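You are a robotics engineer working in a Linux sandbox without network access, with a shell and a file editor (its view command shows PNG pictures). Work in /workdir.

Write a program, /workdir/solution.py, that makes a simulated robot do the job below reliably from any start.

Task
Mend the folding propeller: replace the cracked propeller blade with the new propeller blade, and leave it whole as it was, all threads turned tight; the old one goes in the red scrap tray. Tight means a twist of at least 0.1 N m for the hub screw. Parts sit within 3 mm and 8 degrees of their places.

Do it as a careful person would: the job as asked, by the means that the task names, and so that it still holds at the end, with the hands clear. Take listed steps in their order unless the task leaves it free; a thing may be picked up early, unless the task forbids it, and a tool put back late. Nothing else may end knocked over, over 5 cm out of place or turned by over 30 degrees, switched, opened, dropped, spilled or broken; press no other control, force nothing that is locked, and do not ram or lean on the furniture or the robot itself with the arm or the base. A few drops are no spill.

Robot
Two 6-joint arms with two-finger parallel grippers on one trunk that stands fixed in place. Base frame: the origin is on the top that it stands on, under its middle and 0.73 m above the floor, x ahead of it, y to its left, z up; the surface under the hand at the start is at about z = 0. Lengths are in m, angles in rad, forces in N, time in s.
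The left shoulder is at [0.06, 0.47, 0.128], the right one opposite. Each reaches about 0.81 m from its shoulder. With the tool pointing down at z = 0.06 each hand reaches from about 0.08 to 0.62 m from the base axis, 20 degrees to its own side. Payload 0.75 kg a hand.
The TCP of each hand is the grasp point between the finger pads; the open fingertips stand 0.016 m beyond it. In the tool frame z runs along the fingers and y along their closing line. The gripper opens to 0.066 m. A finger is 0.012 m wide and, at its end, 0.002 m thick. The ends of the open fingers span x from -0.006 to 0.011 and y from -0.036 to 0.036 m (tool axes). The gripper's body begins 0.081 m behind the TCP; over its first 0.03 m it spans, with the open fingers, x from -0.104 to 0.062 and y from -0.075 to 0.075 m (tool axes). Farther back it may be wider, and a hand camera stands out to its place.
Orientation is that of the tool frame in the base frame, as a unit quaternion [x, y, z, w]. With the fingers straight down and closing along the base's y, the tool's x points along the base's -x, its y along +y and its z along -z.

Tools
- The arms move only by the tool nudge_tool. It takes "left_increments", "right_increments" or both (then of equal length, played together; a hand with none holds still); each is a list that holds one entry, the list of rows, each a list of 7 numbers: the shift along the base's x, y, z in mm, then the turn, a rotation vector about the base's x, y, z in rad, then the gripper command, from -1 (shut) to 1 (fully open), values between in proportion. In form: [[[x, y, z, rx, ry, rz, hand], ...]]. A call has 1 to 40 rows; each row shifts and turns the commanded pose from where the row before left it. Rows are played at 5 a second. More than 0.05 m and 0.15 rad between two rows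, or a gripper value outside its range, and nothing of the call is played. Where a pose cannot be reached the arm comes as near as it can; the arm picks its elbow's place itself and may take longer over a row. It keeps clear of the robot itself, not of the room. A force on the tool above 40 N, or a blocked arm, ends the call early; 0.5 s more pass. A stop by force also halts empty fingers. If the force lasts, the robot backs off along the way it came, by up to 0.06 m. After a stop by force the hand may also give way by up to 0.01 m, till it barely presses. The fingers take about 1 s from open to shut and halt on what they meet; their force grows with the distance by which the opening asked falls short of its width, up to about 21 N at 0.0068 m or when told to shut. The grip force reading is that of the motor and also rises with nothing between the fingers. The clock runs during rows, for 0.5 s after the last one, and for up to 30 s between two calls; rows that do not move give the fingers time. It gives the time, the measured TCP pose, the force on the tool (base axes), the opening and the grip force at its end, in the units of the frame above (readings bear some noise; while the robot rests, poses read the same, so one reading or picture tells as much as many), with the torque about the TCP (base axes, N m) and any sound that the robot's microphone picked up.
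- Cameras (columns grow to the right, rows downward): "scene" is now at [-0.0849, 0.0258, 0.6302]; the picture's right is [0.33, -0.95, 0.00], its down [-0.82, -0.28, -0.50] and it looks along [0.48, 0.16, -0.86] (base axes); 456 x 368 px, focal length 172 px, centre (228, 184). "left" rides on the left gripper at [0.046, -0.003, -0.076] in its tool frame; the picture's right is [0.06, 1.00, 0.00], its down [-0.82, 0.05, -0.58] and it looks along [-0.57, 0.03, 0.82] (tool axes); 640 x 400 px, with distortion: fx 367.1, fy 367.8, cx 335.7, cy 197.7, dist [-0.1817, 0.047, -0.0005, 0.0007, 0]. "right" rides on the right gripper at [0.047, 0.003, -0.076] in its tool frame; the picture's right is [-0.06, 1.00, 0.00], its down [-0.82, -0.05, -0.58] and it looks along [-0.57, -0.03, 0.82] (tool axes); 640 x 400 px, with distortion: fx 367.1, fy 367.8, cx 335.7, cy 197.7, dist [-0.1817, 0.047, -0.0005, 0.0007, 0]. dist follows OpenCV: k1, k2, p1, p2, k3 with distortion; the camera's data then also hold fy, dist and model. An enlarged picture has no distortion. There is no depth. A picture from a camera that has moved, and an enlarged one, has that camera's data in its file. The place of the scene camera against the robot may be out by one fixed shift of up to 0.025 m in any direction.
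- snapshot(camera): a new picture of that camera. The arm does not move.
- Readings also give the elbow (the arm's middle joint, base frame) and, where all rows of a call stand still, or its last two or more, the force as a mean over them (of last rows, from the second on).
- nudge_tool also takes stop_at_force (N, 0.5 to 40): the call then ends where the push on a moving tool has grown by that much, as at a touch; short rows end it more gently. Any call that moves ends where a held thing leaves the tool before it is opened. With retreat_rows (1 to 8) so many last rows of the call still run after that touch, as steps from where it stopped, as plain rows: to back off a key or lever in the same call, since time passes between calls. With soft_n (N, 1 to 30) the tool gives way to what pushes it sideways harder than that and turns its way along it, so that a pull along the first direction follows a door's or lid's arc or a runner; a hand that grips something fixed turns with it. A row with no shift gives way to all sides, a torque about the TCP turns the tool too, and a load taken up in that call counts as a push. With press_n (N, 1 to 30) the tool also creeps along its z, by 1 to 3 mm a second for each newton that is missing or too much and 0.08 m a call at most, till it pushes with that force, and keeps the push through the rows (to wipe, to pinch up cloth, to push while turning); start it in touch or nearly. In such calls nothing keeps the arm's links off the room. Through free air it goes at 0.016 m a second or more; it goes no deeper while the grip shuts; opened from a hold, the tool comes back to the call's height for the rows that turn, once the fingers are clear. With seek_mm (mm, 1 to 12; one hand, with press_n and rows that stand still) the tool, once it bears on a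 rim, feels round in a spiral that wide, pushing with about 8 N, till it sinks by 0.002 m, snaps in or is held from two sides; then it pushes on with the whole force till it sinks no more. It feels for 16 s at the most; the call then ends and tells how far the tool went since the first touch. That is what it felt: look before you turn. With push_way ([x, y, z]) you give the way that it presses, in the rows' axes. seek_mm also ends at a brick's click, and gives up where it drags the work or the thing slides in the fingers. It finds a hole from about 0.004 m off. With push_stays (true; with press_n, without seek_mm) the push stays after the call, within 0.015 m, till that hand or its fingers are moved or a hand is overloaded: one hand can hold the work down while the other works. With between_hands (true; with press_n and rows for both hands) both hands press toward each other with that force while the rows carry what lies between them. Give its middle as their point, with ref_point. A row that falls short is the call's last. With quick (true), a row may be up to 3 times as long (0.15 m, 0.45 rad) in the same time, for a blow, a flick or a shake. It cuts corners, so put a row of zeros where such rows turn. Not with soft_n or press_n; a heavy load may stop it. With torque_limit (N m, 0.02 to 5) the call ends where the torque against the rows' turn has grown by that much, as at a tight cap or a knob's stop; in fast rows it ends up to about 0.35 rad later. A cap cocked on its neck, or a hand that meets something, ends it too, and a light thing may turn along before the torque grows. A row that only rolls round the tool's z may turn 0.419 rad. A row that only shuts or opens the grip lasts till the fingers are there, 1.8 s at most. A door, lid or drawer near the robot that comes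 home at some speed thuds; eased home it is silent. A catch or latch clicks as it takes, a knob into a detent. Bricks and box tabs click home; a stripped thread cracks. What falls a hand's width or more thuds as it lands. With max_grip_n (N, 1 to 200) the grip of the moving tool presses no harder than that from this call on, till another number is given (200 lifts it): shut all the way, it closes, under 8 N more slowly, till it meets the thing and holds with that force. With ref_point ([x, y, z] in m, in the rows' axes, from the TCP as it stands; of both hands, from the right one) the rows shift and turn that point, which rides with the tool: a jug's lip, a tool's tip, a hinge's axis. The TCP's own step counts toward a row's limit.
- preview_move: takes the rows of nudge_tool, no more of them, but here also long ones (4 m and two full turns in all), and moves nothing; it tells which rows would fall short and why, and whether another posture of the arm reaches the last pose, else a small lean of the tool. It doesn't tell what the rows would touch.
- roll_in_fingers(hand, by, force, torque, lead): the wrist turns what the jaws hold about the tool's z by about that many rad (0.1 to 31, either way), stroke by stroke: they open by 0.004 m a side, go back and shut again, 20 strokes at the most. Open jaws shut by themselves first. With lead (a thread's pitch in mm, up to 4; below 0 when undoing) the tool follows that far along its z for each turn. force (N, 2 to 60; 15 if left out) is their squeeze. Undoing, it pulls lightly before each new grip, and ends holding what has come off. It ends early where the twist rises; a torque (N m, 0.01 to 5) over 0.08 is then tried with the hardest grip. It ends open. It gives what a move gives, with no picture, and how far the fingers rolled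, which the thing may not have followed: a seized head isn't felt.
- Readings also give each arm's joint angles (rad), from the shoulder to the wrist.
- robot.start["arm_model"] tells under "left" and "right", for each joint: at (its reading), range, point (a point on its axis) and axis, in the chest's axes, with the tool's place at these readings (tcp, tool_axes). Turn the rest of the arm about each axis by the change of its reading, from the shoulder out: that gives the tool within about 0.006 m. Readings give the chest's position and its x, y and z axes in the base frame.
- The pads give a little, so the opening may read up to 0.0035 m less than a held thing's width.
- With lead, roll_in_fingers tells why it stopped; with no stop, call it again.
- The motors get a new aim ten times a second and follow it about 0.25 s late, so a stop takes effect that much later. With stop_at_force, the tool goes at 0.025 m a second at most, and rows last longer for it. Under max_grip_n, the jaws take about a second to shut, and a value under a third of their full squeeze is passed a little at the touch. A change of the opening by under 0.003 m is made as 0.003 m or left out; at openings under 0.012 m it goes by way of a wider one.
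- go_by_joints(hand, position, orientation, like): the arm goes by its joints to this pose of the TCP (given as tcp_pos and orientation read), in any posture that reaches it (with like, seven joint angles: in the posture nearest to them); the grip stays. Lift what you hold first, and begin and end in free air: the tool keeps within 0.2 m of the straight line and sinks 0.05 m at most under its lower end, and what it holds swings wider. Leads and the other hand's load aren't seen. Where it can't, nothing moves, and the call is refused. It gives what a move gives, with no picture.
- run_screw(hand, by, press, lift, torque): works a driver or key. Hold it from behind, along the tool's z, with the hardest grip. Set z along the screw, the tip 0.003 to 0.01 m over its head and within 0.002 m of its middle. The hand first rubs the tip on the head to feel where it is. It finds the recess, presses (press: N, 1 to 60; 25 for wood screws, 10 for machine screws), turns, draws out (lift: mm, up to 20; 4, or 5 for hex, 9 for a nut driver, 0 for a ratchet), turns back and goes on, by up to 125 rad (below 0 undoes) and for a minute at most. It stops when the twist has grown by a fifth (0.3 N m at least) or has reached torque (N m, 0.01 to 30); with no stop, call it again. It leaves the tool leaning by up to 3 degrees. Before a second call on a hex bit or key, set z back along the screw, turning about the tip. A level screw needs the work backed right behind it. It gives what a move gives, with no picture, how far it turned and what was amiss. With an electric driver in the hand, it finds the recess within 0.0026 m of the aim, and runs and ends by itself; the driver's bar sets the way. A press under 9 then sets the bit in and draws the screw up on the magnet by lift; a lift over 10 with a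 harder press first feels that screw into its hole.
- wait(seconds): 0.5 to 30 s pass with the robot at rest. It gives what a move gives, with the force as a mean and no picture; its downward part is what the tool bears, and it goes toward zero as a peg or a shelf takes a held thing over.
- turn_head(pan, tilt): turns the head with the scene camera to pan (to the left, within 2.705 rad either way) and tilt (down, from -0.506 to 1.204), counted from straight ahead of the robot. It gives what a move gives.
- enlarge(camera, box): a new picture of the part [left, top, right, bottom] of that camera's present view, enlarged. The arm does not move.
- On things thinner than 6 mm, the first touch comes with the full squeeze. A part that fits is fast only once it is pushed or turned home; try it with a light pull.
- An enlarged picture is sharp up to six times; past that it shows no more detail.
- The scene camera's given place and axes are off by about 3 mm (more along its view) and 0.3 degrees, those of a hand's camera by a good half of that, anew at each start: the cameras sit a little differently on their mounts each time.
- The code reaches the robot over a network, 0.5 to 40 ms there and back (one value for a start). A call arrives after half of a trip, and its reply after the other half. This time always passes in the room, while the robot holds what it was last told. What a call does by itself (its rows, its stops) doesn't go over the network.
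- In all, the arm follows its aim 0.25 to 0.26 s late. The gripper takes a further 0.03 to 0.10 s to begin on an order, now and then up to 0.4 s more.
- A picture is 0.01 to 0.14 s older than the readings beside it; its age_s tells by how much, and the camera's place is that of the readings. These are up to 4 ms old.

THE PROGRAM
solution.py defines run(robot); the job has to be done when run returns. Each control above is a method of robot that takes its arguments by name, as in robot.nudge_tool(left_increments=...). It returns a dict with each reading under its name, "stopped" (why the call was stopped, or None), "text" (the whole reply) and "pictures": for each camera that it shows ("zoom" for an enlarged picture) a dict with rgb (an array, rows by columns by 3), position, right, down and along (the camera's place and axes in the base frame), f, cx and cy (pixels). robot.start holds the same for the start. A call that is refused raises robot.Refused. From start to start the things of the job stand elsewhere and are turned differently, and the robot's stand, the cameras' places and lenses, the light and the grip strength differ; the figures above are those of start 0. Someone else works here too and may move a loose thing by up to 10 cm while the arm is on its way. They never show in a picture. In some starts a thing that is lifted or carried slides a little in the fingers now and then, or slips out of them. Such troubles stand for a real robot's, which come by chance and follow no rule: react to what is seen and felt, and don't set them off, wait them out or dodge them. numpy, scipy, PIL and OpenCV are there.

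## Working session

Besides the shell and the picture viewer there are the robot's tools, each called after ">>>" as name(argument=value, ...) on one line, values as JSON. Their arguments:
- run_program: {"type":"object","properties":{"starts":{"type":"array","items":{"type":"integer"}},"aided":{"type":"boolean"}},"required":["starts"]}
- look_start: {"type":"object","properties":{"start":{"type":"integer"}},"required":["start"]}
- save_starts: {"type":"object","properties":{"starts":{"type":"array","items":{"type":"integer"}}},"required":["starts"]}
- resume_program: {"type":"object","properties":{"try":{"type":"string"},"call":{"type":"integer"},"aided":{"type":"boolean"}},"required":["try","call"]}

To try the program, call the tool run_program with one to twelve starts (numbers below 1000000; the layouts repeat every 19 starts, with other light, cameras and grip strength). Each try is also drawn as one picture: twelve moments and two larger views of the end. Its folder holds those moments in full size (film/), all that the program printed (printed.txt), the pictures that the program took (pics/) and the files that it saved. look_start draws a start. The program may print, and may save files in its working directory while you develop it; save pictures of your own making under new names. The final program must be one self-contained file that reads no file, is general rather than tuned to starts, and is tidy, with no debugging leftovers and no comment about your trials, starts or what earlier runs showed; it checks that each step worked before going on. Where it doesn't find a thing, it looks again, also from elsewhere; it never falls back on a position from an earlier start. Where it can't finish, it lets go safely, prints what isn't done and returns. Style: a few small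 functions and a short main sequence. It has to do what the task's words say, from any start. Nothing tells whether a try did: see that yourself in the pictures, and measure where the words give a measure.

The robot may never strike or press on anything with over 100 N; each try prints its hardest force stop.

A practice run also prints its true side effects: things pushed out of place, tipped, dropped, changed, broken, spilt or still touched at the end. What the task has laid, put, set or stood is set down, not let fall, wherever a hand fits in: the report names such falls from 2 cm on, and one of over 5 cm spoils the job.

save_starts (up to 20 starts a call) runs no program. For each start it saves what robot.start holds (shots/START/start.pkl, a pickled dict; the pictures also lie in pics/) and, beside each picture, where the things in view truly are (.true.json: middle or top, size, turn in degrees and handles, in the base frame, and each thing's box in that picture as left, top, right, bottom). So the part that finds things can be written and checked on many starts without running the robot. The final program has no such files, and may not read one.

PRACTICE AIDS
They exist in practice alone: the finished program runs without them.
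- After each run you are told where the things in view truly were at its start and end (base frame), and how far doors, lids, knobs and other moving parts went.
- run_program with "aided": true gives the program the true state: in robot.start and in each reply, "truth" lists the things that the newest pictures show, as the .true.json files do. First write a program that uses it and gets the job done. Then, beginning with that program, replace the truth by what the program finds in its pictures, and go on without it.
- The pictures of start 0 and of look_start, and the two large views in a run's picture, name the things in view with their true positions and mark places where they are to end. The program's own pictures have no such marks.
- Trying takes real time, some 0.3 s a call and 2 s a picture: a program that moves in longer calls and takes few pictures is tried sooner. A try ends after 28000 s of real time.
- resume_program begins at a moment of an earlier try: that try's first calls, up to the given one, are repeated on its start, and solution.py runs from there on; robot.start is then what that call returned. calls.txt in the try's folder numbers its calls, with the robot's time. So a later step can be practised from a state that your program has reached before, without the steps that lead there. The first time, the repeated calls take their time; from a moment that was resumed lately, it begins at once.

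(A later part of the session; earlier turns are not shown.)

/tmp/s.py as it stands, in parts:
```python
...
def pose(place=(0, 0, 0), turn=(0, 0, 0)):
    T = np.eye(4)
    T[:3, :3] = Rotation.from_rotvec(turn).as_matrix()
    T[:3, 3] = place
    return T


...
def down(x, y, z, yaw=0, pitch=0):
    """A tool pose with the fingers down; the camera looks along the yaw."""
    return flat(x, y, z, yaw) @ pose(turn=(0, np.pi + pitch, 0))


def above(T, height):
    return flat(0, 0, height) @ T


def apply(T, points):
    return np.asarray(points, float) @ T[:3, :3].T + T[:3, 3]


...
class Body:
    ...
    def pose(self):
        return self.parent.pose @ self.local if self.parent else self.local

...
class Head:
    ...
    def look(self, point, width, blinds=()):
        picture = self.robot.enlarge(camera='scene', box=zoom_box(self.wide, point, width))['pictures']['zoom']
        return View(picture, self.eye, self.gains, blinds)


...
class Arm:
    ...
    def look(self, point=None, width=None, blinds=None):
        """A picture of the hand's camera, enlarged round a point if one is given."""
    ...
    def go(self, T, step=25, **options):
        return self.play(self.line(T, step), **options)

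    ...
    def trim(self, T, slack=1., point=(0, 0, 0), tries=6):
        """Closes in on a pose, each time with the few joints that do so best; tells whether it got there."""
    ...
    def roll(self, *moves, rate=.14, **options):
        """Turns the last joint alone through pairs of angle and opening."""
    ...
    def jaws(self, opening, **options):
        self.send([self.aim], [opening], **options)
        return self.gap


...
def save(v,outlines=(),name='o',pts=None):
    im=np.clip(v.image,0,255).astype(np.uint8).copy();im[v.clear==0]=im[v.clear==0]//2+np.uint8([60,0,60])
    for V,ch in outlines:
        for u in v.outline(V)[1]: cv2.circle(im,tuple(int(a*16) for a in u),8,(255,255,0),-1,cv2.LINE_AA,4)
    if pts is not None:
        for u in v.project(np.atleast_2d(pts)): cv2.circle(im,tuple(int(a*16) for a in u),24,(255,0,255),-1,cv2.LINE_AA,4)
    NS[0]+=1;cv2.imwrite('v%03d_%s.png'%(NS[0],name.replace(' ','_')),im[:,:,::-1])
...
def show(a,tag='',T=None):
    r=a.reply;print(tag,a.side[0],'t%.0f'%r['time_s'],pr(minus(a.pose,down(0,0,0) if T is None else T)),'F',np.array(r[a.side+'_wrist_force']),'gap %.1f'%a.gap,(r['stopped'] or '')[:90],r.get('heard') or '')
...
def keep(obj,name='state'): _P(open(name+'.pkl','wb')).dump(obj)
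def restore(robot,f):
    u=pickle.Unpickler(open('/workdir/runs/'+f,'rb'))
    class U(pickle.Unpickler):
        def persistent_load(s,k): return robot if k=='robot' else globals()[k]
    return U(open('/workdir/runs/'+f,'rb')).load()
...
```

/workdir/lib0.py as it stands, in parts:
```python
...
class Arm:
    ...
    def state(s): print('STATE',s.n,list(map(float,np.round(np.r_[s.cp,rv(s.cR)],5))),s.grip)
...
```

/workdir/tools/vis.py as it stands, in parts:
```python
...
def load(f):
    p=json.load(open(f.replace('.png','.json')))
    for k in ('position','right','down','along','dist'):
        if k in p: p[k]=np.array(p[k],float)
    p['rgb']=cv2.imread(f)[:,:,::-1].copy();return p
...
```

```bash
cd /workdir; cat tools/off.py tools/mont.py
```

```text
"""offline harness: from off import *"""
import json,glob,sys,os
exec(''.join(open('/workdir/'+f).read() for f in ('core.py','models.py','job.py','dev.py')))
def pic(f):
    d=json.load(open(f[:-4]+'.json'));d['rgb']=cv2.imread(f)[:,:,::-1].copy();return d
def ortho(v,T,xs,ys,z,scale=4):
    X,Y=np.meshgrid(np.arange(*xs,1/scale),np.arange(*ys,1/scale)[::-1]);u=v.project(apply(T,np.dstack([X,Y,X*0+z]))).astype(np.float32)
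    im=np.clip(cv2.remap(v.image,u[...,0],u[...,1],cv2.INTER_LINEAR)*1.3,0,255).astype(np.uint8)[:,:,::-1].copy()
    for x in range(int(np.ceil(xs[0]/10)*10),int(xs[1]),10):
        for y in range(int(np.ceil(ys[0]/5)*5),int(ys[1]),5): cv2.circle(im,(int((x-xs[0])*scale),int((ys[1]-y)*scale)),1,(0,255,255) if y else (255,0,255),-1)
        cv2.putText(im,str(x),(int((x-xs[0])*scale)-8,10),0,.33,(255,255,255))
    return im
import sys
from PIL import Image, ImageDraw
# usage: mont.py out cols scale files...
out,cols,sc=sys.argv[1],int(sys.argv[2]),float(sys.argv[3]); fs=sys.argv[4:]
ims=[Image.open(f).convert('RGB') for f in fs]
ims=[m.resize((int(m.width*sc),int(m.height*sc)),Image.LANCZOS) for m in ims]
w=max(m.width for m in ims);h=max(m.height for m in ims)
W=Image.new('RGB',(w*cols,h*((len(ims)+cols-1)//cols)))
for i,m in enumerate(ims):
    ImageDraw.Draw(m).text((3,3),'/'.join(fs[i].split('/')[-3:]).replace('/pics',''),fill=(255,255,0))
    W.paste(m,((i%cols)*w,(i//cols)*h))
W.save(out)
```

View /workdir/start0/pics/000_scene.png

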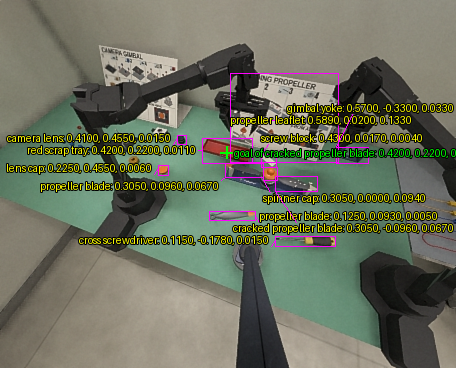

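```bash
cd /workdir && ls runs | tail -25; ls runs/053_start10 runs/044_start10 runs/062_start10; tail -5 runs/053_start10/calls.txt | cut -c1-200; ls shots; ls shots/10/pics; cat shots/10/pics/*scene.true.json | head -c 6000
```

```text
038_start0
039_start0
040_start0
041_start10
042_start10
043_start10
044_start10
045_start10
046_start10
047_start10
048_start10
049_start10
050_start10
051_start10
052_start10
053_start10
054_start10
055_start10
056_start10
057_start10
058_start10
059_start10
060_start10
061_start10
062_start10
runs/044_start10:
calls.txt
film
film.png
pics
printed.txt
solution.py
state.pkl
v001_screwdriver.png

runs/053_start10:
calls.txt
film
film.png
pics
printed.txt
solution.py
state.pkl
v001_jig.png
v002_jig.png
v003_jig.png

runs/062_start10:
calls.txt
film
film.png
pics
printed.txt
solution.py
state.pkl
211 148.0 s nudge_tool
212 148.0 s snapshot
213 149.2 s nudge_tool
214 149.2 s snapshot
215 149.3 s enlarge
0
1
10
11
12
13
14
15
16
17
18
2
3
4
5
6
7
8
9
000_left.json
000_left.png
000_left.true.json
000_right.json
000_right.png
000_right.true.json
000_scene.json
000_scene.png
000_scene.true.json
{"time_s": 0.0, "things": [{"name": "propeller blade", "centre": [0.305, -0.004, 0.067], "size": [0.18, 0.033, 0.01], "yaw": 90.0, "tilt": 0, "foot_top_z": [0.062, 0.072], "box": [220, 148, 265, 157]}, {"name": "propeller blade", "centre": [0.228, 0.184, 0.005], "size": [0.18, 0.033, 0.01], "yaw": 71.0, "tilt": 0, "foot_top_z": [0.0, 0.01], "box": [173, 164, 214, 184]}, {"name": "hub plate", "centre": [0.305, -0.1, 0.08], "size": [0.054, 0.054, 0.016], "yaw": -90.0, "tilt": 0, "foot_top_z": [0.072, 0.088]}, {"name": "spinner cap", "centre": [0.305, -0.1, 0.094], "size": [0.055, 0.055, 0.035], "yaw": -90.0, "tilt": 0, "foot_top_z": [0.076, 0.112], "box":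 [264, 145, 280, 159]}, {"name": "cracked propeller blade", "centre": [0.305, -0.196, 0.067], "size": [0.18, 0.033, 0.01], "yaw": -90.0, "tilt": 0, "foot_top_z": [0.062, 0.072], "box": [278, 152, 323, 162]}, {"name": "scrap", "top": [0.42, 0.12, 0.004], "size": [0.224, 0.069], "yaw": -90.0}, {"name": "red scrap tray", "centre": [0.42, 0.12, 0.011], "size": [0.23, 0.075, 0.022], "yaw": -90.0, "tilt": 0, "foot_top_z": [0.0, 0.022], "box": [188, 123, 245, 145]}, {"name": "screw block", "centre": [0.4, -0.156, 0.004], "size": [0.07, 0.03, 0.007], "yaw": -108.0, "tilt": 0, "foot_top_z": [0.0, 0.007], "box": [273, 140, 292, 151]}, {"name": "cross screwdriver", "centre": [0.143, -0.237, 0.015], "size": [0.204, 0.034, 0.031], "yaw": 109.0, "tilt": 0, "foot_top_z": [0.0, 0.031], "handles": [[0.162, -0.29, 0.015]], "box": [278, 196, 336, 213]}, {"name": "propeller leaflet", "centre": [0.583, -0.066, 0.133], "size": [0.42, 0.193, 0.265], "yaw": -89.0, "tilt": 0, "foot_top_z": [0.0, 0.265], "box": [214, 38, 338, 131]}, {"name": "camera lens", "centre": [0.41, 0.355, 0.015], "size": [0.038, 0.038, 0.03], "yaw": -90.0, "tilt": 0, "foot_top_z": [0.0, 0.03], "box": [156, 124, 166, 135]}, {"name": "lens cap", "centre": [0.225, 0.355, 0.006], "size": [0.044, 0.044, 0.011], "yaw": -90.0, "tilt": 0, "foot_top_z": [0.0, 0.011], "box": [142, 163, 155, 174]}, {"name": "gimbal yoke", "centre": [0.57, -0.43, 0.033], "size": [0.096, 0.028, 0.066], "yaw": -92.0, "tilt": 0, "foot_top_z": [0.0, 0.066], "box": [335, 108, 366, 125]}]}
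```

```bash
cd /workdir && cat > e.py <<'EOF'
def st(robot,name='hub screw'):
    return [(np.round(np.array(a['centre'])*1e3).astype(int).tolist(),int(a['yaw']),a['tilt']) for a in robot.snapshot(camera='right')['truth'] if name in a['name']]
def run(robot):
    import time
    b=restore(robot,'053_start10/state.pkl');R=b.right;J=b.jig
    R.jaws(18);G=down(0,-19.5,91,np.pi/2+.5)
    R.go(J.pose@above(G,2));R.go(J.pose@above(G,-.5),3);R.roll((1.05,18),rate=.4)
    print(st(robot))
    for k in range(12):
        s=R.roll(*[(0,0),(-1.1,0),(0,0),(0,18),(1.1,18),(0,18)]*4,rate=.4)
        show(R,str(k),J.pose@G);print('   ',st(robot))
        if k in(3,7,11): save(R.look(apply(J.pose,(0,-18,80)),60))
    keep(b)
EOF
./mk
```

```text
(no output)
```

>>> resume_program(try="053_start10", call=144, aided=true)

```text
start 10: the program ran to its end; ended at 243 s after 32 calls; force stops 0; side effects: pr clamp is still touched; picture: runs/063_start10/film.png
truly, at the start (base frame, m): propeller blade middle [0.305, -0.004, 0.067], turned 90.0 degrees; propeller blade middle [0.228, 0.184, 0.005], turned 71.0 degrees; hub plate middle [0.305, -0.1, 0.08], turned -90.0 degrees; spinner cap middle [0.305, -0.1, 0.094], turned -90.0 degrees; cracked propeller blade middle [0.305, -0.196, 0.067], turned -90.0 degrees; scrap top [0.42, 0.12, 0.004], turned -90.0 degrees; red scrap tray middle [0.42, 0.12, 0.011], turned -90.0 degrees; screw block middle [0.4, -0.156, 0.004], turned -108.0 degrees; cross screwdriver middle [0.143, -0.237, 0.015], turned 109.0 degrees; propeller leaflet middle [0.583, -0.066, 0.133], turned -89.0 degrees; camera lens middle [0.41, 0.355, 0.015], turned -90.0 degrees; lens cap middle [0.225, 0.355, 0.006], turned -90.0 degrees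; gimbal yoke middle [0.57, -0.43, 0.033], turned -92.0 degrees
truly, at the end (base frame, m): propeller blade middle [0.305, -0.004, 0.067], turned 90.0 degrees; propeller blade middle [0.228, 0.184, 0.005], turned 71.0 degrees; hub plate middle [0.305, -0.1, 0.08], turned -90.0 degrees; hub screw middle [0.305, -0.118, 0.078], turned -80.0 degrees; spinner cap middle [0.293, -0.369, 0.018], turned -89.0 degrees; cracked propeller blade middle [0.305, -0.196, 0.067], turned -90.0 degrees; scrap top [0.42, 0.12, 0.004], turned -90.0 degrees; screw block middle [0.4, -0.156, 0.004], turned -108.0 degrees; cross screwdriver middle [0.14, -0.233, 0.015], turned 99.0 degrees; lens cap middle [0.225, 0.355, 0.006], turned -90.0 degrees; camera lens middle [0.41, 0.355, 0.015], turned -90.0 degrees; large silver thumb nut middle [0.225, 0.43, 0.007], turned -90.0 degrees; survey camera middle [0.41, 0.465, 0.022], turned -90.0 degrees; propeller leaflet middle [0.583, -0.066, 0.133], turned -89.0 degrees; red scrap tray middle [0.42, 0.12, 0.011], turned -90.0 degrees; pan motor middle [0.225, 0.505, 0.01], turned -90.0 degrees
[([305, -118, 73], -90, 0)]
0 r t128 [  2.6  -2.1  -0.1   0.2  -0.  -60.6] F [3.4 2.  5.7] gap 17.5  
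    [([305, -118, 73], 66, 0)]
1 r t139 [  2.8  -1.8   0.1   0.2  -0.  -60.4] F [2.4 0.5 5.3] gap 17.5  
    [([305, -118, 74], -96, 0)]
2 r t150 [  2.7  -1.8   0.1   0.2   0.1 -60.4] F [ 2.3 -0.2  6.1] gap 17.5  
    [([305, -118, 74], 82, 0)]
3 r t160 [  2.7  -1.7   0.    0.2   0.1 -60.4] F [ 1.  -0.4  7.2] gap 17.5  
    [([305, -118, 74], -117, 0)]
4 r t170 [  2.8  -1.9  -0.1   0.2   0.1 -60. ] F [3.8 3.1 8.1] gap 17.4  
    [([305, -118, 75], 24, 0)]
5 r t181 [  2.5  -2.4  -0.    0.1   0.  -60.2] F [-1.6 -3.3  3. ] gap 17.5  
    [([305, -118, 75], 151, 0)]
6 r t191 [  2.4  -2.5  -0.    0.    0.1 -60.4] F [-1.1 -4.9  5.5] gap 17.3  
    [([305, -118, 76], -77, 0)]
7 r t201 [  2.5  -2.6  -0.   -0.1   0.  -60.2] F [-1.1 -2.6  4.4] gap 17.5  
    [([305, -118, 76], 54, 0)]
8 r t212 [  2.2  -2.3  -0.    0.    0.1 -60.4] F [-0.9 -1.6  4.5] gap 17.4  
    [([305, -118, 76], -149, 0)]
9 r t223 [  2.8  -2.4  -0.    0.1   0.  -60.1] F [ 0.7 -2.3  6.5] gap 18.3  
    [([305, -118, 77], -5, 0)]
10 r t233 [  2.2  -2.7  -0.1  -0.1   0.2 -60.7] F [-0.8 -4.   3.1] gap 17.5  
    [([305, -118, 77], 121, 0)]
11 r t243 [  2.4  -2.5  -0.   -0.1   0.  -60.7] F [2.5 0.5 6.5] gap 17.4  
    [([305, -118, 78], -80, 0)]
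```

```bash
cd /workdir && python3 tools/mont.py /tmp/m.png 2 0.8 runs/063_start10/v00*.png; tail -32 runs/063_start10/calls.txt | head -8
```

```text
145 115.0 s nudge_tool
146 115.9 s nudge_tool
147 116.7 s nudge_tool
148 117.8 s nudge_tool
149 117.9 s snapshot
150 128.1 s nudge_tool
151 128.2 s snapshot
152 138.8 s nudge_tool
```

View /tmp/m.png

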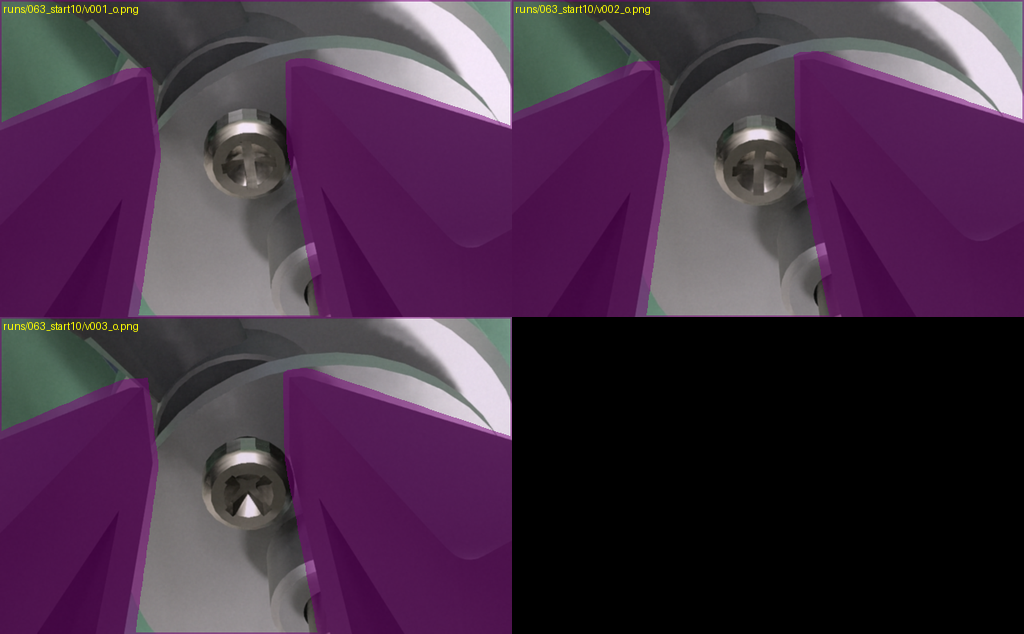

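```bash
cd /workdir && tail -1 runs/063_start10/calls.txt; cat > e.py <<'EOF'
def st(robot,name='hub screw'):
    return [(np.round(np.array(a['centre'])*1e3).astype(int).tolist(),int(a['yaw']),a['tilt']) for a in robot.snapshot(camera='right')['truth'] if name in a['name']]
def run(robot):
    b=restore(robot,'063_start10/state.pkl');R=b.right;J=b.jig
    G=down(0,-19,95,np.pi/2-.55)
    R.go(J.pose@G);R.trim(J.pose@G);show(R,'go',J.pose@G)
    for k in range(7):
        s=R.roll(*[(0,0),(-1.1,0),(0,0),(0,18),(1.1,18),(0,18)]*2,rate=.4)
        show(R,str(k),J.pose@G);print('   ',st(robot))
        if k in(0,3,6): save(R.look(apply(J.pose,(0,-18,80)),60))
    keep(b)
EOF
./mk
```

```text
176 243.2 s enlarge
```

>>> resume_program(try="063_start10", call=176, aided=true)

```text
start 10: the program ran to its end; ended at 289 s after 24 calls; force stops 0; side effects: none; picture: runs/064_start10/film.png
truly, at the start (base frame, m): propeller blade middle [0.305, -0.004, 0.067], turned 90.0 degrees; propeller blade middle [0.228, 0.184, 0.005], turned 71.0 degrees; hub plate middle [0.305, -0.1, 0.08], turned -90.0 degrees; spinner cap middle [0.305, -0.1, 0.094], turned -90.0 degrees; cracked propeller blade middle [0.305, -0.196, 0.067], turned -90.0 degrees; scrap top [0.42, 0.12, 0.004], turned -90.0 degrees; red scrap tray middle [0.42, 0.12, 0.011], turned -90.0 degrees; screw block middle [0.4, -0.156, 0.004], turned -108.0 degrees; cross screwdriver middle [0.143, -0.237, 0.015], turned 109.0 degrees; propeller leaflet middle [0.583, -0.066, 0.133], turned -89.0 degrees; camera lens middle [0.41, 0.355, 0.015], turned -90.0 degrees; lens cap middle [0.225, 0.355, 0.006], turned -90.0 degrees; gimbal yoke middle [0.57, -0.43, 0.033], turned -92.0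 degrees
truly, at the end (base frame, m): propeller blade middle [0.305, -0.004, 0.067], turned 90.0 degrees; propeller blade middle [0.228, 0.184, 0.005], turned 71.0 degrees; hub plate middle [0.305, -0.1, 0.08], turned -91.0 degrees; hub screw middle [0.305, -0.118, 0.079], turned 75.0 degrees; spinner cap middle [0.293, -0.369, 0.018], turned -89.0 degrees; cracked propeller blade middle [0.305, -0.196, 0.067], turned -90.0 degrees; scrap top [0.42, 0.12, 0.004], turned -90.0 degrees; screw block middle [0.4, -0.156, 0.004], turned -108.0 degrees; lens cap middle [0.225, 0.355, 0.006], turned -90.0 degrees; cross screwdriver middle [0.14, -0.233, 0.015], turned 99.0 degrees; camera lens middle [0.41, 0.355, 0.015], turned -90.0 degrees; large silver thumb nut middle [0.225, 0.43, 0.007], turned -90.0 degrees; survey camera middle [0.41, 0.465, 0.022], turned -90.0 degrees; propeller leaflet middle [0.583, -0.066, 0.133], turned -89.0 degrees; red scrap tray middle [0.42, 0.12, 0.011], turned -90.0 degrees; pan motor middle [0.225, 0.505, 0.01], turned -90.0 degrees
go r t248 [ 0.4  1.6 -0.7  0.4 -0.   0. ] F [ 5.1  5.5 -4.2] gap 17.5  
0 r t254 [ 1.2  1.2  1.   0.6 -0.1 -0.1] F [ 2.9  2.8 -3.7] gap 17.5  
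    [([305, -118, 78], 41, 0)]
1 r t260 [ 0.9  2.6  2.3  0.8 -0.2  0.2] F [ 0.7  0.8 -3.2] gap 17.7  
    [([305, -82, 73], -85, 0), ([305, -118, 78], 164, 0)]
2 r t266 [ 1.8  2.7  3.4  1.  -0.5  0.2] F [ 2.4  4.7 -1.3] gap 18.1  
    [([305, -82, 73], -85, 0), ([305, -118, 79], -74, 0)]
3 r t271 [ 0.8  2.   3.9  0.9 -0.3  0. ] F [-0.7 -0.1 -2.2] gap 18.1  
    [([305, -82, 73], -85, 0), ([305, -118, 79], 56, 0)]
4 r t277 [ 1.5  2.4  4.4  1.1 -0.4  0.2] F [-0.3  0.3 -2.3] gap 18.1  
    [([305, -118, 79], -178, 0)]
5 r t283 [ 1.5  2.8  4.8  1.1 -0.6 -0.1] F [3.4 4.9 0.5] gap 18.5  
    [([305, -82, 73], -85, 0), ([305, -118, 79], -60, 0)]
6 r t289 [ 1.7  3.3  7.2  1.4 -0.8 -0.1] F [3.4 4.2 2.1] gap 17.9  
    [([305, -118, 79], 75, 0)]
```

```bash
cd /workdir && python3 tools/mont.py /tmp/m.png 2 0.8 runs/064_start10/v00*.png; tail -1 runs/064_start10/calls.txt
```

```text
200 289.0 s enlarge
```

View /tmp/m.png

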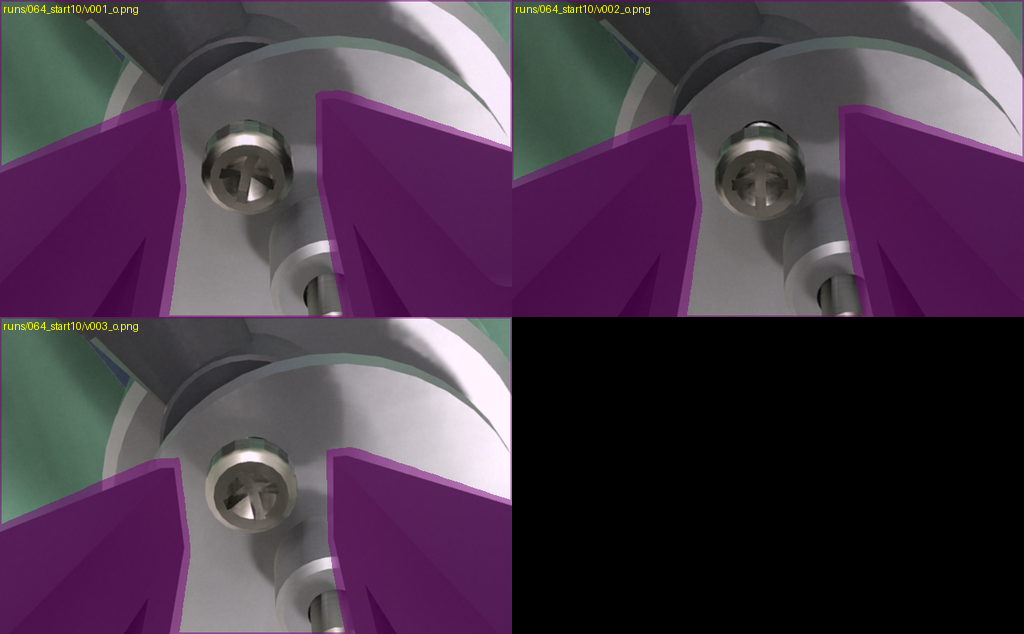

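```bash
cd /workdir; for d in runs/00[1-7]* runs/04[0-3]* runs/06[0-4]*; do echo $d $(stat -c '%y' $d/solution.py | cut -c12-19) $(ls -t --time-style=full-iso -l $d/pics 2>/dev/null| sed -n '$p' | awk '{print substr($7,1,8)}') $(stat -c '%y' $d/printed.txt | cut -c12-19) $(stat -c '%y' $d/film.png | cut -c12-19) $(tail -1 $d/calls.txt | cut -c1-16) pics $(ls $d/pics/*.png 2>/dev/null| wc -l); done; nproc
```

```text
runs/002_start0 04:32:50 00:00:00 04:32:52 00:00:00 2 3.4 s turn_hea pics 3
runs/003_start0 04:33:15 00:00:00 04:33:20 00:00:00 13 3.6 s enlarge pics 14
runs/004_start0 04:35:17 00:00:00 04:35:33 00:00:00 42 29.2 s enlarg pics 8
runs/005_start0 04:36:57 00:00:00 04:36:58 00:00:00 184 183.3 s nudg pics 3
runs/006_start0 04:40:50 00:00:00 04:40:51 00:00:00 39 37.1 s enlarg pics 18
runs/007_start0 04:45:43 00:00:00 04:46:25 00:00:00 88 56.6 s snapsh pics 22
runs/040_start0 06:29:55 00:00:00 06:31:11 00:00:00 283 199.1 s enla pics 30
runs/041_start10 06:43:30 00:00:00 06:44:32 00:00:00 288 10.6 s previ pics 3
runs/042_start10 06:47:50 00:00:00 06:48:15 00:00:00 32 14.0 s snapsh pics 14
runs/043_start10 06:53:54 00:00:00 06:55:26 00:00:00 68 48.5 s snapsh pics 10
runs/060_start10 07:52:17 00:00:00 07:53:31 00:00:00 277 191.5 s snap pics 57
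runs/061_start10 07:54:31 00:00:00 07:58:23 00:00:00 279 193.8 s snap pics 57
runs/062_start10 08:00:04 00:00:00 08:06:12 00:00:00 277 274.5 s snap pics 36
runs/063_start10 08:08:23 00:00:00 08:13:28 00:00:00 176 243.2 s enla pics 16
runs/064_start10 08:14:23 00:00:00 08:20:05 00:00:00 200 289.0 s enla pics 11
2
```

```bash
cd /workdir && python3 - <<'EOF'
import pickle,json,numpy as np
L=pickle.load(open('layouts.pkl','rb'));print(type(L), list(L.items())[0] if isinstance(L,dict) else L[0])
for s in range(19):
    T={}
    for c in ('scene','left','right'):
        for t in json.load(open(f'shots/{s}/pics/000_{c}.true.json'))['things']:
            T[t['name']+('_new' if t['name']=='propeller blade' and t['centre'][2]<.02 else '')]=t
    f=lambda n:(np.round(np.array(T[n]['centre'][:2])*1e3).astype(int).tolist(),int(T[n]['yaw'])) if n in T else None
    n=T['propeller blade_new'];y=np.radians(n['yaw']);ring=np.array(n['centre'][:2])*1e3-78*np.array([np.cos(y),np.sin(y)])
    print(s,'hub',f('hub plate'),'new',f('propeller blade_new'),'ring',ring.round(),'drv',f('cross screwdriver'),'tray',f('red scrap tray'),'blk',f('screw block'),'leaf',f('propeller leaflet'))
EOF
```

```text
<class 'list'> {'new': (0.125, 0.093, -66.0), 'hub': (0.305, 0.0), 'tray': (0.42, 0.22, -90.0), 'blk': (0.43, 0.017, -120.0), 'drv': (0.115, -0.178, 106.0)}
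0 hub ([305, 0], -90) new ([125, 93], -66) ring [ 93. 164.] drv ([115, -178], 106) tray ([420, 220], -90) blk ([430, 17], -120) leaf ([589, 20], -89)
1 hub ([355, -50], -90) new ([194, 57], -133) ring [247. 114.] drv ([173, -236], 78) tray ([470, 170], -90) blk ([423, -137], -96) leaf ([639, -84], -91)
2 hub ([355, -50], -90) new ([185, 82], 171) ring [262.  70.] drv ([377, -308], 45) tray ([470, 170], -90) blk ([455, -158], -113) leaf ([626, -75], -90)
3 hub ([255, -50], -90) new ([190, 233], -125) ring [235. 297.] drv ([115, -156], 61) tray ([347, 28], -89) blk ([347, -211], -62) leaf ([519, 16], -92)
4 hub ([355, -150], -90) new ([162, -85], -46) ring [108. -29.] drv ([269, -349], 114) tray ([470, 70], -90) blk ([462, -307], -124) leaf ([635, -139], -92)
5 hub ([305, -50], -90) new ([61, 144], 33) ring [ -4. 102.] drv ([134, -133], 118) tray ([420, 170], -90) blk ([402, -201], -113) leaf ([594, -29], -90)
6 hub ([305, -50], -90) new ([142, 74], -128) ring [190. 135.] drv ([156, -258], 78) tray ([420, 170], -90) blk ([386, -32], -77) leaf ([581, 12], -88)
7 hub ([355, -50], -90) new ([173, 41], -155) ring [244.  74.] drv ([175, -215], 52) tray ([470, 170], -90) blk ([459, -202], -72) leaf ([637, -43], -91)
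8 hub ([355, -50], -90) new ([191, 49], -26) ring [121.  83.] drv ([165, -235], 67) tray ([470, 170], -90) blk ([462, -112], -117) leaf ([630, -29], -93)
9 hub None new ([164, 31], -69) ring [136. 104.] drv ([37, -174], 102) tray ([370, 170], -90) blk ([382, -201], -83) leaf ([531, -24], -87)
10 hub ([305, -100], -90) new ([228, 184], 71) ring [203. 110.] drv ([143, -237], 109) tray ([420, 120], -90) blk ([400, -156], -108) leaf ([583, -66], -89)
11 hub ([355, -50], -90) new ([185, 105], 28) ring [116.  68.] drv ([240, -141], 92) tray ([470, 170], -90) blk ([461, -139], -57) leaf ([640, 68], -89)
12 hub ([305, -50], -90) new ([156, 84], -91) ring [157. 162.] drv ([127, -152], 92) tray ([420, 170], -90) blk ([429, -169], -122) leaf ([590, -51], -91)
13 hub ([355, -100], -90) new ([309, 201], -4) ring [231. 206.] drv ([230, -281], 114) tray ([470, 120], -90) blk ([485, -187], -80) leaf ([639, -95], -91)
14 hub ([355, -100], -90) new ([179, 53], 30) ring [111.  14.] drv ([126, -173], 122) tray ([470, 120], -90) blk ([507, -134], -90) leaf ([637, -55], -90)
15 hub ([305, -100], -90) new ([129, 74], -79) ring [114. 151.] drv ([123, -203], 111) tray ([420, 120], -90) blk ([419, -137], -107) leaf ([578, -121], -90)
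16 hub ([355, -50], -90) new ([175, 3], -171) ring [252.  15.] drv ([229, -258], 85) tray ([424, 50], -90) blk ([433, -214], -109) leaf ([626, 82], -86)
17 hub ([305, -100], -90) new ([61, 107], 178) ring [139. 104.] drv ([142, -205], 65) tray ([420, 120], -90) blk ([408, -122], -104) leaf ([580, -67], -90)
18 hub ([305, -100], -90) new ([186, 161], 144) ring [249. 115.] drv ([110, -225], 91) tray ([420, 120], -90) blk ([406, -130], -117) leaf ([594, -55], -90)
```

```bash
cd /workdir && python3 tools/mont.py /tmp/m.png 2 1 shots/10/pics/000_left.png shots/10/pics/000_right.png shots/3/pics/000_left.png shots/3/pics/000_right.png
```

```text
(no output)
```

View /tmp/m.png

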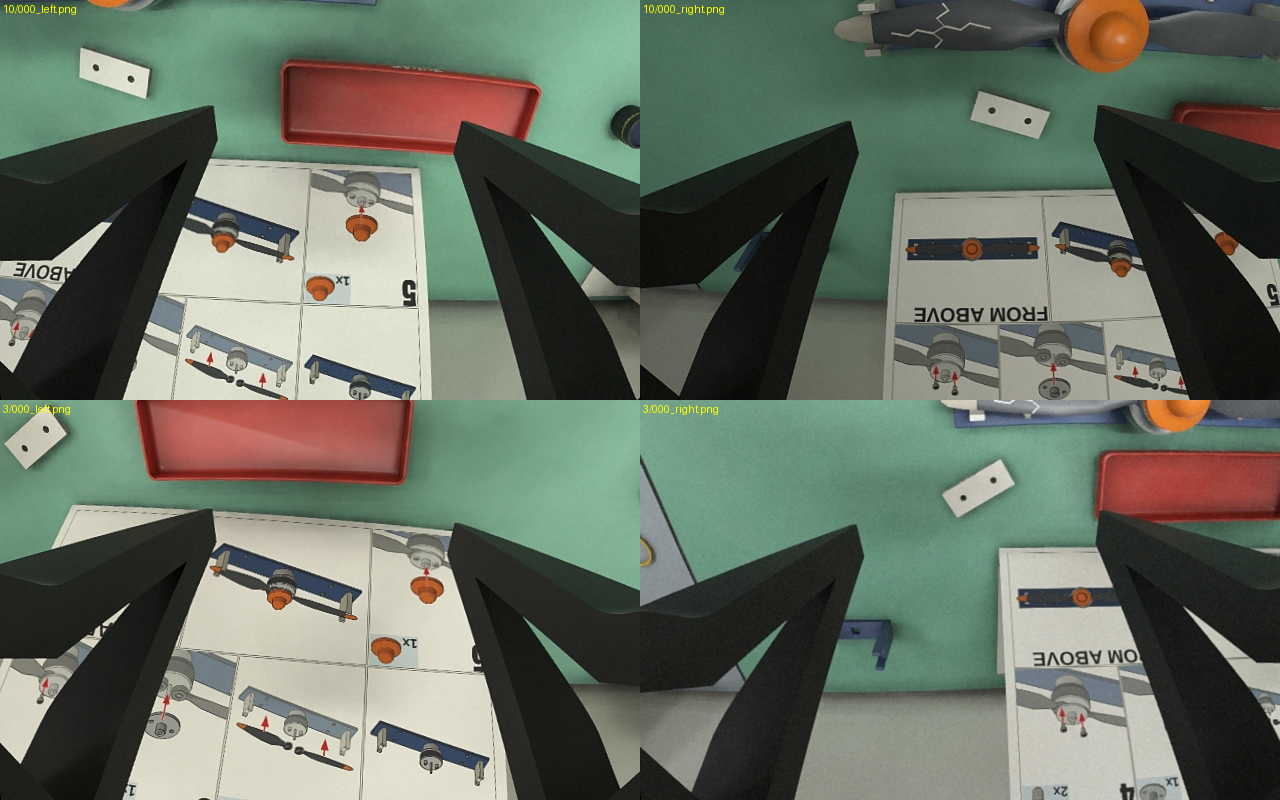

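```bash
cd /workdir && sed -n '/^def run/,$p' runs/042_start10/solution.py; cat runs/042_start10/printed.txt | cut -c1-170; sed -n '/^def run/,$p' runs/043_start10/solution.py; cat runs/043_start10/printed.txt | cut -c1-170; ls runs/042_start10 runs/043_start10
```

```text
def run(robot):
    b=Bench(robot);R=b.right;print(R.limits[0],b.left.limits[0])
    for a in (b.left,R): calibrate_fingers(a);print(pr(minus(a.eye.local,a.mount)))
    b.left.swing(down(300,330,220,-.5))
    survey(b);print(np.degrees(R.error),np.degrees(np.sqrt(np.diag(b.belief.cov)[R.slot])))
    for t in (b.jig,b.tray,b.driver,b.new): print(t.name,t.pose[:3,3],np.degrees(yaw_of(t.pose)))
    keep(b)
[-3.054  1.346] [-3.054  1.344]
  fit1 fingers True 120 148 rel [ 0.1  0.2 -2.1  0.   0.   0. ] at [ 348.6   54.7  254.4   -0.4 -179.5   -1.1]
[-1.  -0.1  1.8  0.  -0.  -0. ]
  fit2 fingers True 111 152 rel [ 0.5 -1.4 -2.2  0.  -0.  -0. ] at [ 299.2 -187.2  253.2    0.5 -179.5    0.9]
[-2.4 -0.6  1.  -0.  -0.   0. ]
  fit3 jig True 121 271 rel [ 0.9 -2.6 10.6  0.1  0.2  0.4] at [317.6 -97.2  -0.    0.   -0.    0.1]
tray 1.0
  fit4 tray True 74 147 rel [-1.6 -2.3  3.4 -0.2  3.3  4.6] at [429.9 123.3  -0.    0.    0.   89.2]
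screwdriver 0.99415934
  fit5 screwdriver True 65 161 rel [-3.7  1.9 -1.6 -0.   0.8  1. ] at [ 152.6 -237.7    0.    -0.     0.   109.5]
new blade 0.99936664
  fit6 new blade True 34 91 rel [ 1.2 -1.5  1.5  0.  -0.6 -0.9] at [211.4 111.2  -0.   -0.    0.   71.7]
  fit7 jig True 193 402 rel [ -8.9 -14.9 -11.4   1.9  -1.9   2.1] at [ 312.4 -101.8    0.     0.    -0.    -0. ]
  fit8 jig True 162 264 rel [ 1.2  0.5 -1.3  0.1 -0.   0. ] at [ 310.  -102.4    0.     0.    -0.    -0.1]
  fit9 jig True 130 298 rel [-0.   0.3 -0.8 -0.   0.1  0. ] at [ 310.3 -102.2    0.     0.    -0.    -0.1]
[ 0.04   0.461 -0.341 -1.485 -1.364 -2.411 -0.02   0.05   0.014 -0.009 -0.038 -0.009] [0.482 0.432 0.574 0.248 0.377 0.496 0.093 0.135 0.146 0.17  0.211 0.188]
jig [ 310.339 -102.195    0.03 ] -0.10426553183183301
tray [424.544 118.667  -0.015] 88.97500530657386
screwdriver [ 145.167 -240.357    0.005] 109.3527402365933
new blade [205.714 108.049  -0.015] 71.55917793700371
def run(robot):
    b=restore(robot,'042_start10/state.pkl');R=b.right;cap=b.cap
    cap.put(pose((0,0,75)),np.zeros(6),b.jig)
    R.opening=44
    print(close_in(R,cap,down(0,0,33),(45,18),width=110));show(R,'at',cap.pose@down(0,0,33))
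    R.jaws(0);show(R,'shut');attach(cap,R,(1,1,1,.02,.02,.02))
    R.go(above(R.pose,40),5);show(R,'up');sight(R,cap,width=110)
    spot=flat(300,-370)
    R.swing(above(spot,110)@inv(cap.local));R.go(above(spot,10)@inv(cap.local));R.trim(above(spot,5)@inv(cap.local),2);truth(robot,'cap',cam='right')
    R.go(above(spot,-2)@inv(cap.local),3);show(R,'set');truth(robot,'cap',cam='right');R.jaws(44);detach(cap);R.go(above(R.pose,100))
    print(cap.pose[:3,3])
    D=b.driver;G=down(-26,0,14,0,-.5)@pose((0,0,-8));R.opening=66
    R.swing(above(D.pose@G,90));print(close_in(R,D,G,(90,35),slack=1.5));show(R,'at',D.pose@G);b.home=D.pose
    R.jaws(44);R.jaws(0);show(R,'shut',D.pose@G);attach(D,R,(3,1,2,.05,.05,.05));R.go(above(R.pose,100));sight(R,D);print(pr(minus(inv(D.local),G)));truth(robot,'driver')
    keep(b)
  fit1 cap True 176 280 rel [ 0.1  0.9 -0.2 -0.1  0.1  0.1] at [ 310.3 -102.2   75.     0.    -0.    -0.1]
  fit2 cap True 170 273 rel [-0.2  0.1  0.1 -0.  -0.  -0. ] at [ 310.3 -102.2   75.     0.    -0.    -0.1]
True
at r t22 [-0.6 -0.3 -0.2  0.1 -0.6 -0.2] F [2.5 3.8 3.7] gap 43.9  
shut r t24 [ 309.6 -102.   107.7    0.2   -0.8   -0.5] F [0.5 0.1 4.6] gap 27.3  
up r t26 [ 308.6 -103.   144.3   -0.4   -0.4   -0.3] F [ 0.2  0.7 -7.2] gap 27.3  pop
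  fit3 cap True 114 192 rel [-0.   0.3  0.2  0.4 -0.1 -0.1] at [ 309.4 -104.   111.4   -0.7    0.8    0.2]
   T spinner cap [0.294, -0.368, 0.021] yaw -80.0 tilt 1 [0.003, 0.039]
   T lens cap [0.225, 0.355, 0.006] yaw -90.0 tilt 0 [0.0, 0.011]
set r t34 [ 297.  -370.2   33.4    0.3   -1.3   -0.4] F [-7.3 -3.2 24.3] gap 26.7  
   T spinner cap [0.293, -0.369, 0.018] yaw -80.0 tilt 0 [0.0, 0.035]
   T lens cap [0.225, 0.355, 0.006] yaw -90.0 tilt 0 [0.0, 0.011]
[ 298.503 -370.264    0.   ]
  fit4 screwdriver True 21 81 rel [-6.4  1.2 -0.2 -0.3 -1.2 -0.5] at [ 145.5 -240.7   -0.    -0.     0.   109.3]
  fit5 screwdriver True 45 167 rel [-3.9 -1.1 -1.1 -0.1 -0.5 -0.1] at [ 147.8 -241.8   -0.2    0.    -0.   109.4]
True
at r t45 [ 0.2 -0.  -0.2 -0.1 -0.4 -0.5] F [ 2.2 -1.9  7.4] gap 65.7  
shut r t47 [-5.  -2.1 -0.5 -0.6  1.  -0.5] F [-1.9 -1.3 -0.5] gap 30.6  
  fit6 screwdriver False 14 196 rel [ 0.1  0.   0.  -0.  -0.  -0. ] at [ 148.9 -238.9  101.3   -0.3   -0.9  109.4]
[-0.4  5.3 -0.6  1.1  0.3 -0.5]
   T cross screwdriver [0.143, -0.234, 0.117] yaw 100.0 tilt 1 [0.1, 0.133]
runs/042_start10:
calls.txt
film
film.png
pics
printed.txt
solution.py
state.pkl
v001_fingers.png
v002_fingers.png
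v003_jig.png
v004_tray.png
v005_screwdriver.png
v006_new_blade.png
v007_jig.png
v008_jig.png
v009_jig.png

runs/043_start10:
calls.txt
film
film.png
pics
printed.txt
solution.py
state.pkl
v001_cap.png
v002_cap.png
v003_cap.png
v004_screwdriver.png
v005_screwdriver.png
v006_screwdriver.png
```

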